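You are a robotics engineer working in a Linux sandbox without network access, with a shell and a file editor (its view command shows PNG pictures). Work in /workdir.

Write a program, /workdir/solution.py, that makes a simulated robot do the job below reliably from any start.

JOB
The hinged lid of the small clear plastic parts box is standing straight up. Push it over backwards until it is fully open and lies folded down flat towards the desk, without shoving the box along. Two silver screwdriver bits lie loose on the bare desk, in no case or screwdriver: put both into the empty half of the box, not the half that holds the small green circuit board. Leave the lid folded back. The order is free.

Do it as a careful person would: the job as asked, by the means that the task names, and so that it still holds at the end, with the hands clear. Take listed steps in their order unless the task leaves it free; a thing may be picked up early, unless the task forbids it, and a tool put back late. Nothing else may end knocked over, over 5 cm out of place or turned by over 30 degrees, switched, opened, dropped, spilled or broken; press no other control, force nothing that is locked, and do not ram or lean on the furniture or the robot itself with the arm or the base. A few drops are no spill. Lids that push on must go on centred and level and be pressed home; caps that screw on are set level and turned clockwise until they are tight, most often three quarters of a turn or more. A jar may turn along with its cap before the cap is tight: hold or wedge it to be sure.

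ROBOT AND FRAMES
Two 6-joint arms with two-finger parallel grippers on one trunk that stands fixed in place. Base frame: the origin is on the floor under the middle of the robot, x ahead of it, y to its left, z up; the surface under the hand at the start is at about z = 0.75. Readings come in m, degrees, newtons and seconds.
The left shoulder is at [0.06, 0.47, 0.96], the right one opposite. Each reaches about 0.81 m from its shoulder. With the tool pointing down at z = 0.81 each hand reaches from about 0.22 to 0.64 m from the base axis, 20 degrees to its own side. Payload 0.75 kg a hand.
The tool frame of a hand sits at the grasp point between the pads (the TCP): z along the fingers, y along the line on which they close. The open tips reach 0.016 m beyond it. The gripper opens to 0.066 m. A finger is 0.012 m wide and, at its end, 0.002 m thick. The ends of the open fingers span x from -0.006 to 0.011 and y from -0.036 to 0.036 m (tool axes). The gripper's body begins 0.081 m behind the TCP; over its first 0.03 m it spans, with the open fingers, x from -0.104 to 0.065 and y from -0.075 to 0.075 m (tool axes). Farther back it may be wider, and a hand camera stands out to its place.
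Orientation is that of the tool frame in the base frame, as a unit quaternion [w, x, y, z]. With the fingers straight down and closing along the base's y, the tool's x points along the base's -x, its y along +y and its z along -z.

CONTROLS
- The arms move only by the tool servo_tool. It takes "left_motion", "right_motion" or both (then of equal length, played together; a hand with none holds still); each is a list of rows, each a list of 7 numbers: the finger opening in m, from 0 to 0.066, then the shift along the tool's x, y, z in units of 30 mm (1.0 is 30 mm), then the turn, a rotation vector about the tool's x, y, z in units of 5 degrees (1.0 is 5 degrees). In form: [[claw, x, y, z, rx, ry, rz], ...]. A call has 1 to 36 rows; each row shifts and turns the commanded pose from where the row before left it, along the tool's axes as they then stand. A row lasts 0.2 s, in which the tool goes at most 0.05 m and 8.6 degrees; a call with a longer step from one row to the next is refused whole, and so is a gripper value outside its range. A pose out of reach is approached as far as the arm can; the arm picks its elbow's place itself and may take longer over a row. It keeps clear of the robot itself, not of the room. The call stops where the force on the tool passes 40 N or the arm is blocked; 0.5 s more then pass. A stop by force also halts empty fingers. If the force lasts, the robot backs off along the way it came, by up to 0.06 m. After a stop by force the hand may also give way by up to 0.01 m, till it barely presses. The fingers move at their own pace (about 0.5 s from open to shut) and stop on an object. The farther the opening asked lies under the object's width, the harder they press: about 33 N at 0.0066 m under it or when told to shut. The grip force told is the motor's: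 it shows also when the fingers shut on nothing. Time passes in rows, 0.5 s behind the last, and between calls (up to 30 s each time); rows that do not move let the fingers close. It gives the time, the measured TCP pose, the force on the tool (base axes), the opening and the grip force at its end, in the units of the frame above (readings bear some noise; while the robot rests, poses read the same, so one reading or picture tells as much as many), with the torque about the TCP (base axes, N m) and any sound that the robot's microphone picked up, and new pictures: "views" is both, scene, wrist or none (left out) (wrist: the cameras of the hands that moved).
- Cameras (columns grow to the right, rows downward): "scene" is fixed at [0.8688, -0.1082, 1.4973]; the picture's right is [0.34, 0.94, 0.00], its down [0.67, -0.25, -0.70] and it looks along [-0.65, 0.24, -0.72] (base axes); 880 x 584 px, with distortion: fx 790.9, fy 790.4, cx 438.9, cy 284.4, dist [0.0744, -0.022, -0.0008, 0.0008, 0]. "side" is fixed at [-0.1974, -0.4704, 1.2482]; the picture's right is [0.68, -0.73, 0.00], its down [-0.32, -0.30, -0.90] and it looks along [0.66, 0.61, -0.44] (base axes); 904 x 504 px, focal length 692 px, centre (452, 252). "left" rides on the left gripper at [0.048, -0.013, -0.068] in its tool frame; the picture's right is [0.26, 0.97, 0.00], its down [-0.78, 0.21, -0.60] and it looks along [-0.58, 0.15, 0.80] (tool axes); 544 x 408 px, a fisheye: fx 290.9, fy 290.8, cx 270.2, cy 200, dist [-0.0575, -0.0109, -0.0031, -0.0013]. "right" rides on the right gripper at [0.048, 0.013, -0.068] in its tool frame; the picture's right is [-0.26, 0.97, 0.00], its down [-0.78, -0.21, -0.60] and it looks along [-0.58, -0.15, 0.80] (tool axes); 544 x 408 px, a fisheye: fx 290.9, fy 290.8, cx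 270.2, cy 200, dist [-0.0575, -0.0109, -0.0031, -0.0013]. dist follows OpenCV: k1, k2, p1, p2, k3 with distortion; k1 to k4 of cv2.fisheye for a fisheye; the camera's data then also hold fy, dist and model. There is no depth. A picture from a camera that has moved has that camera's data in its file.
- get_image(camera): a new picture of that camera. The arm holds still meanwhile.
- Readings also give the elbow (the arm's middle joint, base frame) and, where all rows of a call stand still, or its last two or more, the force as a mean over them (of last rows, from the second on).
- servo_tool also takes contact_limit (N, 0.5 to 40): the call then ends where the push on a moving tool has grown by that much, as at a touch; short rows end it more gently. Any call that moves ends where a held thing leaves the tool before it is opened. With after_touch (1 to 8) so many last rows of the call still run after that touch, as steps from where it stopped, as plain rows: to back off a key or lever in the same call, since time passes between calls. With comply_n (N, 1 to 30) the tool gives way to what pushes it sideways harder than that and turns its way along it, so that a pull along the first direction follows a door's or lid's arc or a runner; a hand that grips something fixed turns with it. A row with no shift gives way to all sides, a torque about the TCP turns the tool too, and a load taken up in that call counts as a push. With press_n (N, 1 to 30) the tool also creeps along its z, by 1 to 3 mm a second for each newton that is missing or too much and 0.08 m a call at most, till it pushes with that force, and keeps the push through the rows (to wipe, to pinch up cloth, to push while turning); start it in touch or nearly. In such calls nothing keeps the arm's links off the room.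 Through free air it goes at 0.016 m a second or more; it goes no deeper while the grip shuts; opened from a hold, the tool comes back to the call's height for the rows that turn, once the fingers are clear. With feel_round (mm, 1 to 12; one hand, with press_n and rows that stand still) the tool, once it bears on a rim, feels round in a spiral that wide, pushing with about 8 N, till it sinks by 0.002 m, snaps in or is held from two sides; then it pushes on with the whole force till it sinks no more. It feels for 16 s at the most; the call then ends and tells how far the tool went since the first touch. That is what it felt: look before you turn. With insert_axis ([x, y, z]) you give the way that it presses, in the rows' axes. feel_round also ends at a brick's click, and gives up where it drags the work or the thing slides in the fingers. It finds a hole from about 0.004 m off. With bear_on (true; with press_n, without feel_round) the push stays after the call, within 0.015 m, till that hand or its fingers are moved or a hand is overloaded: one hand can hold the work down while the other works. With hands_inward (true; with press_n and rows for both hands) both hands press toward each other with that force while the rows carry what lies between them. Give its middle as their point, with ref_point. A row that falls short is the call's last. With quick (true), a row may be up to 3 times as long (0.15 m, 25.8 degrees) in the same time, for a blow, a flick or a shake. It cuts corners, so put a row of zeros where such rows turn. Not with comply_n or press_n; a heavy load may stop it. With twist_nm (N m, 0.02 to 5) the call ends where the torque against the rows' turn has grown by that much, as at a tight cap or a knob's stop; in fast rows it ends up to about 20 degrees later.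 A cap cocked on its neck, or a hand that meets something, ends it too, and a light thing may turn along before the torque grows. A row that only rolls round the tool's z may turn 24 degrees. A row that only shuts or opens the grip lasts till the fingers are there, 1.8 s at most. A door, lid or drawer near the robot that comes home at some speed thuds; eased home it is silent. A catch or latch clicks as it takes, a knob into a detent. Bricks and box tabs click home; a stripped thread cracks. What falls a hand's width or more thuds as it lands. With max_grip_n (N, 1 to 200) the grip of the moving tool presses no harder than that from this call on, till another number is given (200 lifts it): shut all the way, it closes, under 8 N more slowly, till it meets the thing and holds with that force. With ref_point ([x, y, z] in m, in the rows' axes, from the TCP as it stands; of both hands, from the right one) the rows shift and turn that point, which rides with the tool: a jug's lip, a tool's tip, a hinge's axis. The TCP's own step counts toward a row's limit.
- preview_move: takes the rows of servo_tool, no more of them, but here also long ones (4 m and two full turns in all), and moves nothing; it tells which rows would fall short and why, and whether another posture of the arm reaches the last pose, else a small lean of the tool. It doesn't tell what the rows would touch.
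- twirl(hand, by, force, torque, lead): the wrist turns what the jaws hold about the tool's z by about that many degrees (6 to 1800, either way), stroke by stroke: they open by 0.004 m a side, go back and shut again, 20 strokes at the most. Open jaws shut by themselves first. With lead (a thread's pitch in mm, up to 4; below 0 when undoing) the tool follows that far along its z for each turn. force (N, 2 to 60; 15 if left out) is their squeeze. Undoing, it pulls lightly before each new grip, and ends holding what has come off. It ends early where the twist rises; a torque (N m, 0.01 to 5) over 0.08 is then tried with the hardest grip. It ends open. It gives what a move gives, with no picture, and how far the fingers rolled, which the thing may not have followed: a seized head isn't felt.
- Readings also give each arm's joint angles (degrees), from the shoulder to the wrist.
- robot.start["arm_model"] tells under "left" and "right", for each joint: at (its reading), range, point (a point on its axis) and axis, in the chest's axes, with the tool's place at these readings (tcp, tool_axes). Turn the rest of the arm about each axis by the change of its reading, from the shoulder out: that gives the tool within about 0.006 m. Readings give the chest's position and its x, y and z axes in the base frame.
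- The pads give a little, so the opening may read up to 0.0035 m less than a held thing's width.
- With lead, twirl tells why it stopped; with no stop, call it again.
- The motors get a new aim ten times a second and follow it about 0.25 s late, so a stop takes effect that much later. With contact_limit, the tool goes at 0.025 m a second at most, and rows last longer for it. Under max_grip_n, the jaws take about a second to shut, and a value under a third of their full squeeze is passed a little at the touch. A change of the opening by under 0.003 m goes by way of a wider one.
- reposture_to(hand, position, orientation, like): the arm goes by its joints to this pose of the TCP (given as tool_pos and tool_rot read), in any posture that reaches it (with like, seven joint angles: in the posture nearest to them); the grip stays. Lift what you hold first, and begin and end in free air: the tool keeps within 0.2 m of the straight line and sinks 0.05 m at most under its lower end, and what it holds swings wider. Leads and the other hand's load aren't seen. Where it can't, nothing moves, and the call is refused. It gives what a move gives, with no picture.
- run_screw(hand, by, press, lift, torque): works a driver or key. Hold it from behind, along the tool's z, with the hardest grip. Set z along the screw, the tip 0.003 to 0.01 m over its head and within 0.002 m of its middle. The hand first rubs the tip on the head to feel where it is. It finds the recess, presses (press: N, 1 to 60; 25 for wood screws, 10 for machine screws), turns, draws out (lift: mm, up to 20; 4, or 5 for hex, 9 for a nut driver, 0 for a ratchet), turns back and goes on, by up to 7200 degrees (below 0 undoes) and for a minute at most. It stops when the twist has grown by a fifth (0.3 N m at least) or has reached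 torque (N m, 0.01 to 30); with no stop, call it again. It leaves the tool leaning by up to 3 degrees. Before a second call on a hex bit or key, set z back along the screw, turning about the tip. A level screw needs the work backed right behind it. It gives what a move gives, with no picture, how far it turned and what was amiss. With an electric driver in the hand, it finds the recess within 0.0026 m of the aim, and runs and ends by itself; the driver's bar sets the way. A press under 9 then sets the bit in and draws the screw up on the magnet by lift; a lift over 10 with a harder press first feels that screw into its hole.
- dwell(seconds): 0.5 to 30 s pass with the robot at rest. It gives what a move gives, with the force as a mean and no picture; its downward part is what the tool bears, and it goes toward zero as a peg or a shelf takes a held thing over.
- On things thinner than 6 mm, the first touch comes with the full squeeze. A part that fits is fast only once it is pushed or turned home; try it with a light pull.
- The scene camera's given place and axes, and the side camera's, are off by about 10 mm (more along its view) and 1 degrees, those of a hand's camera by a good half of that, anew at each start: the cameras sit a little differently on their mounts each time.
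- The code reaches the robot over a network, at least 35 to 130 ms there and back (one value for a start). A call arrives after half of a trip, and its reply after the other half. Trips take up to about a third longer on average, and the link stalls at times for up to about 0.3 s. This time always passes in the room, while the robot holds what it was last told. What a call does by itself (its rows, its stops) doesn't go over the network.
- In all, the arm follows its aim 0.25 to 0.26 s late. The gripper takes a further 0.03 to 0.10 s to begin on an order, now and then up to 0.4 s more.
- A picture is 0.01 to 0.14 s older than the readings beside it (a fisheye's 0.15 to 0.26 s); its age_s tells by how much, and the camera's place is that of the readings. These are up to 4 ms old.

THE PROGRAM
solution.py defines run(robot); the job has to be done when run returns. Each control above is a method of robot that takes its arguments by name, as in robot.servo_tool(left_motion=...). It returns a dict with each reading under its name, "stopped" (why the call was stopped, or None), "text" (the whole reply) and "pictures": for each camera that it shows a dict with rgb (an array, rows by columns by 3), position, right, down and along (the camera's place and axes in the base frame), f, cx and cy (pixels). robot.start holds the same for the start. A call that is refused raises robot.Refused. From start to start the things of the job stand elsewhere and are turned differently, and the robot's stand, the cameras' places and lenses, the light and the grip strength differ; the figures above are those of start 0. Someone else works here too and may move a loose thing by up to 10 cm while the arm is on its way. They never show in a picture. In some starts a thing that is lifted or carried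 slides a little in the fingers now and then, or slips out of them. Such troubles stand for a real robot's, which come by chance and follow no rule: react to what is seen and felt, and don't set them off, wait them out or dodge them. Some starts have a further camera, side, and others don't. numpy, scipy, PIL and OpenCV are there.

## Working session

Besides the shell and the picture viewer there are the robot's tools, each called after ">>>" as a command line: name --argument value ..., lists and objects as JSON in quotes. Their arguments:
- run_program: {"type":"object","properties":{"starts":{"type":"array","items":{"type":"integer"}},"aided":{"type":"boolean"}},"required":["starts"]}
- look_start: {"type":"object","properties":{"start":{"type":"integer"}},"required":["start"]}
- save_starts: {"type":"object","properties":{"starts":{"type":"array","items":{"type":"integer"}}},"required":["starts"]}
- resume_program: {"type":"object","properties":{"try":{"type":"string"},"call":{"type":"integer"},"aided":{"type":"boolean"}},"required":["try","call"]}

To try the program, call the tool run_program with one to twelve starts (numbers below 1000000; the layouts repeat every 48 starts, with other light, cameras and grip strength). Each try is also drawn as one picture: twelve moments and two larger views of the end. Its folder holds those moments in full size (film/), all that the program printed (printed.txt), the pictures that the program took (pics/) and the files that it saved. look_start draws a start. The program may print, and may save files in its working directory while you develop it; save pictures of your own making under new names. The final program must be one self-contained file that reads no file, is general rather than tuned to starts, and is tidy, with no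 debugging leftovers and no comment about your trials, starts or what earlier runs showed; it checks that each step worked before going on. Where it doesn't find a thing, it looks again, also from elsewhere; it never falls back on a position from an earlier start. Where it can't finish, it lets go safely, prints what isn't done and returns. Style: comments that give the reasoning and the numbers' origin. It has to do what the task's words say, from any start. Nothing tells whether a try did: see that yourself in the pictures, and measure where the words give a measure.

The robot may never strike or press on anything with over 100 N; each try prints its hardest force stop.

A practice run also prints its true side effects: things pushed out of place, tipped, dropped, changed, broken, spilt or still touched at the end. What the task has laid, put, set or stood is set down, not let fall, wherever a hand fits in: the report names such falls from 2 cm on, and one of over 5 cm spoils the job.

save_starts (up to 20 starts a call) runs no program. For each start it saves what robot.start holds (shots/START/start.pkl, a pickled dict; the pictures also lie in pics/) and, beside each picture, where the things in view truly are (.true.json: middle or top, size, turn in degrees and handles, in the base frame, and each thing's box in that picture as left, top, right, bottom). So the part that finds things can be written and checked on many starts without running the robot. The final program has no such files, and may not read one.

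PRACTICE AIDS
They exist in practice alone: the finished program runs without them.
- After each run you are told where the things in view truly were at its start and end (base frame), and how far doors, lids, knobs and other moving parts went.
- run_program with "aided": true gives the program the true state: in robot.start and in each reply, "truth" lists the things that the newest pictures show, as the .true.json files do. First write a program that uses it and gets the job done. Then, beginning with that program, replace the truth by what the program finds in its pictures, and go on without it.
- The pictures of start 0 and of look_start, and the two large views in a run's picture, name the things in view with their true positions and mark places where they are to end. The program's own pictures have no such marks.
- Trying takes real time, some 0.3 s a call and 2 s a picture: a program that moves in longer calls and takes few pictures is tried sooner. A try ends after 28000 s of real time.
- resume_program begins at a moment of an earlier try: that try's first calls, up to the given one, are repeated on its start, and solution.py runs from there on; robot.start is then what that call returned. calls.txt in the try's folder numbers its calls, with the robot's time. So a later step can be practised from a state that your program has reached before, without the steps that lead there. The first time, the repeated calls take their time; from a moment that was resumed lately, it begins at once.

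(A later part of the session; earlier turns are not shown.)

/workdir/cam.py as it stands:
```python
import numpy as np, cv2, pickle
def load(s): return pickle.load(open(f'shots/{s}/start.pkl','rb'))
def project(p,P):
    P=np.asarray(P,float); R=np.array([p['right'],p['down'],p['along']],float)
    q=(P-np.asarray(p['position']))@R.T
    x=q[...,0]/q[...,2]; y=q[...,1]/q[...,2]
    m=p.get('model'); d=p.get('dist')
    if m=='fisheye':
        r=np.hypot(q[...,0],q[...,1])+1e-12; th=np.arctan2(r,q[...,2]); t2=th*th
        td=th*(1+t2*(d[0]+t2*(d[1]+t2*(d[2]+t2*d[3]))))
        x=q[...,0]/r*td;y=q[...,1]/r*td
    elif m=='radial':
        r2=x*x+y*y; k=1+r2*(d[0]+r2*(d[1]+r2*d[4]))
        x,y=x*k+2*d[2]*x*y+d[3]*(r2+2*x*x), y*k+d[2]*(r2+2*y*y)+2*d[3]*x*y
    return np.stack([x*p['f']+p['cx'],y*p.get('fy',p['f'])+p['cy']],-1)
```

View /workdir/tmp/a.png

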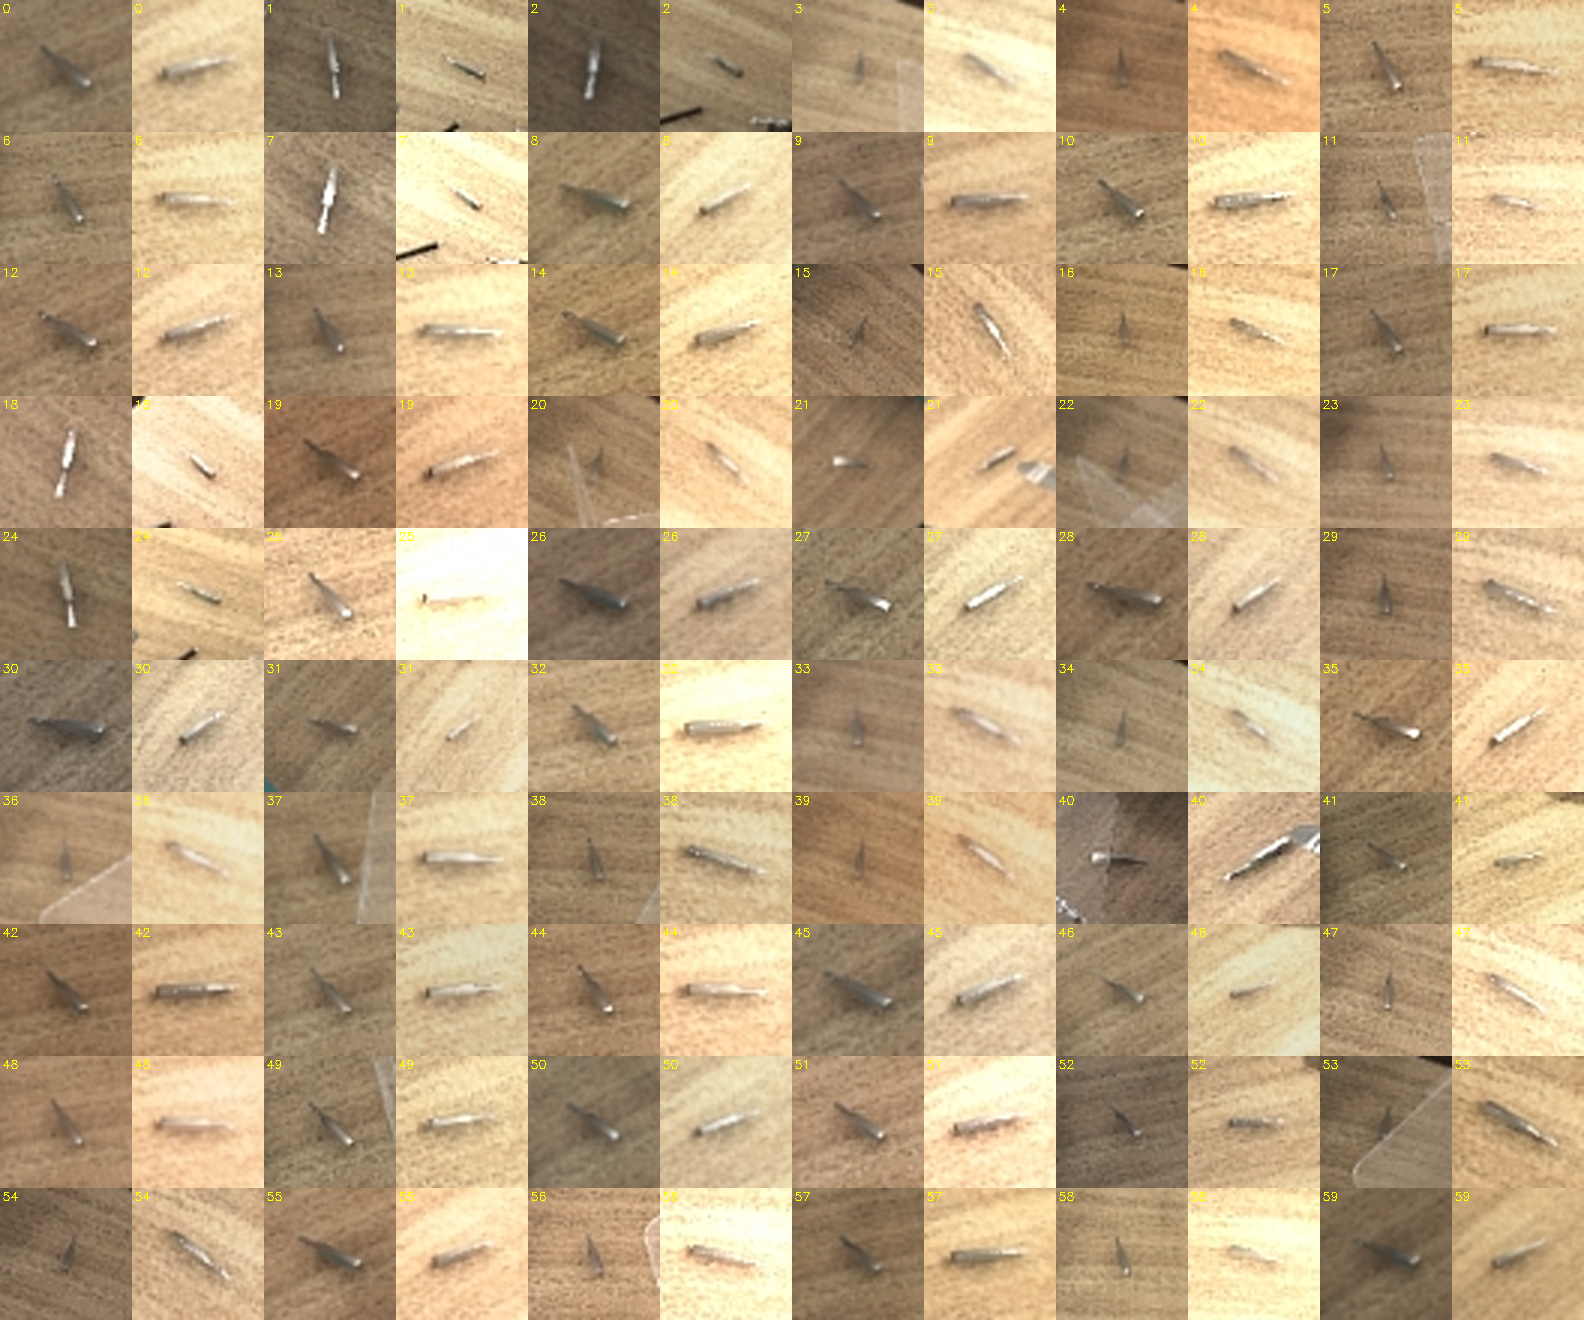

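```bash
cd /workdir; python3 - <<'E'
from cam import *
def ray(p,u,v):
    x=(u-p['cx'])/p['f'];y=(v-p['cy'])/p['f'];d=x*p['right']+y*p['down']+p['along'];return np.array(p['position']),d/np.linalg.norm(d)
a=ray(load(0)['pictures']['side'],352,42);b=ray(load(3)['pictures']['scene'],822,485)
t=np.linalg.lstsq(np.array([a[1],-b[1]]).T,b[0]-a[0],rcond=None)[0];print('lamp',a[0]+t[0]*a[1],b[0]+t[1]*b[1])
E
mkdir -p src; cat > src/p1_motion.py <<'E'
import cv2
import numpy as np
from scipy.optimize import least_squares
from scipy.spatial.transform import Rotation

DESK = 0.75                                  # height of the desk top, from the task
UP = np.array([0.0, 0.0, 1.0])
FINGERS_DOWN = np.diag([-1.0, 1.0, -1.0])    # tool axes with the fingers straight down
TIP = np.array([0.003, 0.0, 0.016])          # middle of the fingers' ends, tool frame
WRIST = np.array([0.0, 0.0, -0.2])           # wrist centre, tool frame (arm model)
REACH = 0.59                                 # upper arm + forearm is 0.606; the elbow stays a little bent
OPEN = 0.066
TRAVEL = 0.885                               # tip height that clears the upright lid (0.85) and the clutter


class Trouble(Exception):
    """A step did not work out; the caller backs off, looks again and retries."""


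def unit(angle):
    """Level unit vector at a heading in degrees."""
    return np.array([np.cos(np.radians(angle)), np.sin(np.radians(angle)), 0.0])


def heading(vector):
    return np.degrees(np.arctan2(vector[1], vector[0]))


def wrap(angle):
    return (angle + 180.0) % 360.0 - 180.0


def at_height(point, z):
    return np.array([point[0], point[1], z])


def apart(a, b):
    """Distance of two points, seen from above."""
    return float(np.hypot(a[0] - b[0], a[1] - b[1]))


def attitude(yaw, lean=(0.0, 0.0)):
    """Tool axes: the hand camera faces heading `yaw`, the fingers lean by the level vector `lean` (degrees)."""
    tilt = Rotation.from_rotvec([lean[1], -lean[0], 0.0], degrees=True)
    return (tilt * Rotation.from_euler("z", yaw, degrees=True)).as_matrix() @ FINGERS_DOWN


def yaw_and_lean(axes):
    """The inverse of attitude()."""
    level = axes[:2, 2]
    size = np.linalg.norm(level)
    lean = level / max(size, 1e-9) * np.degrees(np.arctan2(size, -axes[2, 2]))
    upright = attitude(0.0, lean) @ FINGERS_DOWN
    return heading(-(upright.T @ axes)[:, 0]), lean


class Arm:
    """One arm: its readings, its kinematics, and moves that make up for the joints' friction."""

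    JOINTS = [0, 1, 3, 4, 5, 6]              # the third of the seven readings is a fixed dummy

    def __init__(self, robot, side):
        self.robot, self.side = robot, side
        model = robot.start["arm_model"][side]
        chest = np.array(robot.start["chest position"])
        self.zero = np.array(model["at"])[self.JOINTS]
        self.limits = np.array(model["range"])[self.JOINTS]
        self.pivots = np.array(model["point"])[self.JOINTS] + chest
        spins = np.array(model["axis"])[self.JOINTS]
        self.spins = spins / np.linalg.norm(spins, axis=1, keepdims=True)
        self.zero_tcp = np.array(model["tcp"]) + chest
        self.zero_axes = Rotation.from_matrix(np.array(model["tool_axes"]).T).as_matrix()
        self.shoulder = self.pivots[1]
        self.slack = np.zeros(6)             # command minus reading, per joint, in degrees
        self.opening = OPEN
        self.joints = self.zero
        self.read(robot.start)

    def read(self, reply):
        w, x, y, z = reply[self.side + "_tool_rot"]
        self.axes = Rotation.from_quat([x, y, z, w]).as_matrix()
        self.tcp = np.array(reply[self.side + "_tool_pos"])
        self.tip = self.tcp + self.axes @ TIP
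        self.joints = self.inverse(self.tip, self.axes, np.array(reply[self.side + "_joint angles"])[self.JOINTS])
        self.width = reply[self.side + "_gripper_width"]
        self.force = np.array(reply[self.side + "_force"])

    def forward(self, joints):
        """TCP, tool axes and Jacobian at these joint angles."""
        turn, shift, lines = np.eye(3), np.zeros(3), []
        for pivot, spin, angle in zip(self.pivots, self.spins, np.radians(joints - self.zero)):
            lines.append((turn @ pivot + shift, turn @ spin))
            step = cv2.Rodrigues(spin * angle)[0]
            turn, shift = turn @ step, turn @ (pivot - step @ pivot) + shift
        tcp = turn @ self.zero_tcp + shift
        points, spins = np.array(lines).transpose(1, 0, 2)
        return tcp, turn @ self.zero_axes, np.hstack([np.cross(spins, tcp - points), spins]).T

    def inverse(self, tip, axes, joints):
        """Joint angles for a pose, by Newton steps from a posture close by."""
        for _ in range(12):
            tcp, now, jacobian = self.forward(joints)
            miss = np.r_[tip - axes @ TIP - tcp, cv2.Rodrigues(axes @ now.T)[0].ravel()]
            if np.abs(miss).max() < 2e-5:
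                break
            joints = joints + np.clip(np.degrees(np.linalg.lstsq(jacobian, miss, rcond=1e-3)[0]), -15, 15)
        return joints

    def bearing(self, point):
        return heading(point - self.shoulder)

    def stretch(self, tip, axes):
        return np.linalg.norm(tip + axes @ (WRIST - TIP) - self.shoulder)

    def lean_to_reach(self, tip, lean=(0.0, 0.0)):
        """Adds as much outward lean as it takes to bring the wrist within reach."""
        outward, lean = unit(self.bearing(tip))[:2], np.array(lean, float)
        while self.stretch(tip, attitude(0.0, lean)) > REACH and np.linalg.norm(lean) < 70:
            lean += 0.25 * outward
        return lean

    def dead_band(self, joints):
        """How far each joint trails its command while it turns down / up (degrees, measured in free air).

        The shoulder's friction grows with its load, so with the hand's distance: over 2 cm at the fingers.
        """
        distance = apart(self.forward(joints)[0], self.shoulder)
        return (np.array([-0.2, -3.4 * distance, -0.1, 0.0, -0.45, -0.2]),
                np.array([0.15, 0.35, 0.65, 0.0, 0.0, 0.25]))

    def line(self, tip, yaw, lean, step):
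        """Poses along a straight line; the roll goes the way round that its joint allows."""
        yaw0, lean0 = yaw_and_lean(self.axes)
        roll0, roll1 = wrap(yaw0 - self.bearing(self.tip)), wrap(yaw - self.bearing(tip))
        turn = max(abs(roll1 - roll0 + self.bearing(tip) - self.bearing(self.tip)), np.linalg.norm(lean - lean0))
        count = int(max(1, np.ceil(np.linalg.norm(tip - self.tip) / step), np.ceil(turn / 6.0)))
        poses = []
        for share in np.arange(1, count + 1) / count:
            point = self.tip + share * (tip - self.tip)
            poses.append((point, attitude(self.bearing(point) + roll0 + share * (roll1 - roll0),
                                          self.lean_to_reach(point, lean0 + share * (lean - lean0)))))
        return poses

    def follow(self, poses, **options):
        """Takes the tip through the poses. A joint that turns round gets its dead band added at once."""
        joints, slack = self.joints, self.slack
        commands, sense, anchor = [joints + slack], np.zeros(6), joints
        for tip, axes in poses:
            target = self.inverse(tip, axes, joints)
            # A joint counts as under way once it is to go 0.15 degrees: about a millimetre at the fingers.
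            moved = np.abs(target - anchor) > 0.15
            sense = np.where(moved, np.sign(target - anchor), sense)
            anchor = np.where(moved, target, anchor)
            low, high = self.dead_band(target)
            slack = np.where(sense > 0, high, np.where(sense < 0, low, slack))
            if len(commands) == 1:
                commands.append(joints + slack)
            joints = target
            commands.append(joints + slack)
        before = self.joints
        stopped = self.play(self.rows(commands), **options)
        # A joint that did turn is at the edge of its band; one that stuck has taken up part of it.
        low, high = self.dead_band(self.joints)
        turned = (np.abs(self.joints - before) > 0.3) & (sense != 0)
        self.slack = np.where(turned, slack, np.clip(commands[-1] - self.joints, low, high))
        if stopped:
            self.slack = np.zeros(6)         # after a stop the command is put where the tool is
        return stopped

    def rows(self, commands):
        """servo_tool rows (units of 30 mm and 5 degrees) through these joint commands."""
        rows = []
        for start, end in zip(commands, commands[1:]):
            (tcp0, axes0, _), (tcp1, axes1, _) = self.forward(start), self.forward(end)
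            turn = Rotation.from_matrix(axes0.T @ axes1).as_rotvec()
            parts = int(max(np.linalg.norm(tcp1 - tcp0) / 0.048, np.degrees(np.linalg.norm(turn)) / 8.4)) + 1
            for part in range(parts):
                axes = axes0 @ Rotation.from_rotvec(turn * part / parts).as_matrix()
                row = np.r_[self.opening, axes.T @ (tcp1 - tcp0) / 0.03 / parts, np.degrees(turn) / 5.0 / parts]
                rows.append(row.tolist())
        return rows

    def play(self, rows, **options):
        for first in range(0, len(rows), 36):
            reply = self.robot.servo_tool(**{self.side + "_motion": rows[first:first + 36]}, **options)
            self.read(reply)
            if reply["stopped"]:
                return reply["stopped"]
        return None

    def move(self, tip, yaw=None, lean=None, step=0.025, within=None):
        """Straight move of the tip; with `within` (m) it is corrected till the readings are that close."""
        yaw_now, lean_now = yaw_and_lean(self.axes)
        yaw = yaw_now if yaw is None else yaw
        lean = lean_now if lean is None else np.array(lean, float)
        for _ in range(4 if within else 1):
            stopped = self.follow(self.line(tip, yaw, lean, step))
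            if stopped:
                raise Trouble(stopped)
            if within and np.linalg.norm(self.tip - tip) < within:
                break

    def travel(self, tip, yaw, lean=(0.0, 0.0), within=None):
        """Up out of the clutter first, then across."""
        if self.tip[2] < TRAVEL - 0.015:
            self.move(at_height(self.tip, TRAVEL))
        self.move(tip, yaw, lean, within=within)

    def grip(self, opening):
        self.opening = opening
        self.play([[opening, 0, 0, 0, 0, 0, 0]] * 2)

    def park(self):
        """High up on its own side, out of the other arm's way."""
        spot = np.array([0.33, np.sign(self.shoulder[1]) * 0.36, 0.98])
        if np.linalg.norm(self.tip - spot) > 0.03:
            self.travel(spot, 0.0)
E
cat > solution.py <<'E'
import sys,pickle; sys.path.insert(0,'/workdir/src')
from p1_motion import *
def run(robot):
    T={t['name']:t for t in robot.start['truth']}
    A={s:Arm(robot,s) for s in ('left','right')}
    log=[]
    def pic(a,tag):
        r=robot.get_image(camera=a.side)
        log.append(dict(tag=tag,side=a.side,pic=r['pictures'][a.side],tcp=a.tcp,axes=a.axes,width=a.width,truth=r['truth']))
    def mv(a,tip,yaw,lean=(0,0),**k):
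        tip=np.array(tip,float);a.move(tip,yaw,lean,**k); print(a.side,tip.round(3),'err',((a.tip-tip)*1e3).round(1),a.force)
    for a in A.values(): a.park()
    piv=np.array(T['clear parts box lid']['pivot']);yaw=T['clear parts box']['yaw'];u=unit(yaw);v=unit(yaw+90)
    for side,name in (('right','1.8 mm flat bit'),('left','1.8 mm cross bit')):
        a=A[side];s=1 if side=='left' else -1
        for x,y in ((.28,.27),(.43,.27),(.58,.27),(.55,.07),(.42,.07),(.28,.07)):
            mv(a,[x,s*y,.9],0);pic(a,'survey')
        pcb=piv-.031*u-.038*v
        for yw in (yaw+90,a.bearing(pcb)):
            if abs(wrap(yw-a.bearing(pcb)))>160: yw+=180
            mv(a,at_height(pcb,TRAVEL),yw);pic(a,'box')
        b=np.array(T[name]['centre']);yw=T[name]['yaw']+90
        if abs(wrap(yw-a.bearing(b)))>90: yw+=180
        mv(a,at_height(b,TRAVEL),yw);pic(a,'bit0')
        a.opening=.03
        mv(a,at_height(b,.82),yw);pic(a,'bit1')
        mv(a,at_height(b,.78),yw,within=.0015);pic(a,'bit2')
        for z in np.arange(.762,.738,-.003):
            mv(a,at_height(b,z),yw,step=.004)
            if a.tip[2]-z>.0025 and z<.76: break
        pic(a,'bit3')
        a.grip(0);print('width',a.width);pic(a,'bit4')
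        mv(a,at_height(b,.78),yw,step=.008);print('width',a.width);pic(a,'bit5')
        mv(a,at_height(b,.757),yw,step=.008)
        a.grip(.016);mv(a,at_height(b,.8),yw);print('width',a.width);pic(a,'bit6')
        a.grip(0);print('empty',a.width);pic(a,'bit7')
        a.opening=OPEN;a.park()
    pickle.dump(log,open('log.pkl','wb'))
E
```

```text
lamp [0.64018649 0.55191346 1.0378743 ] [0.624957   0.56767425 1.05383265]
```

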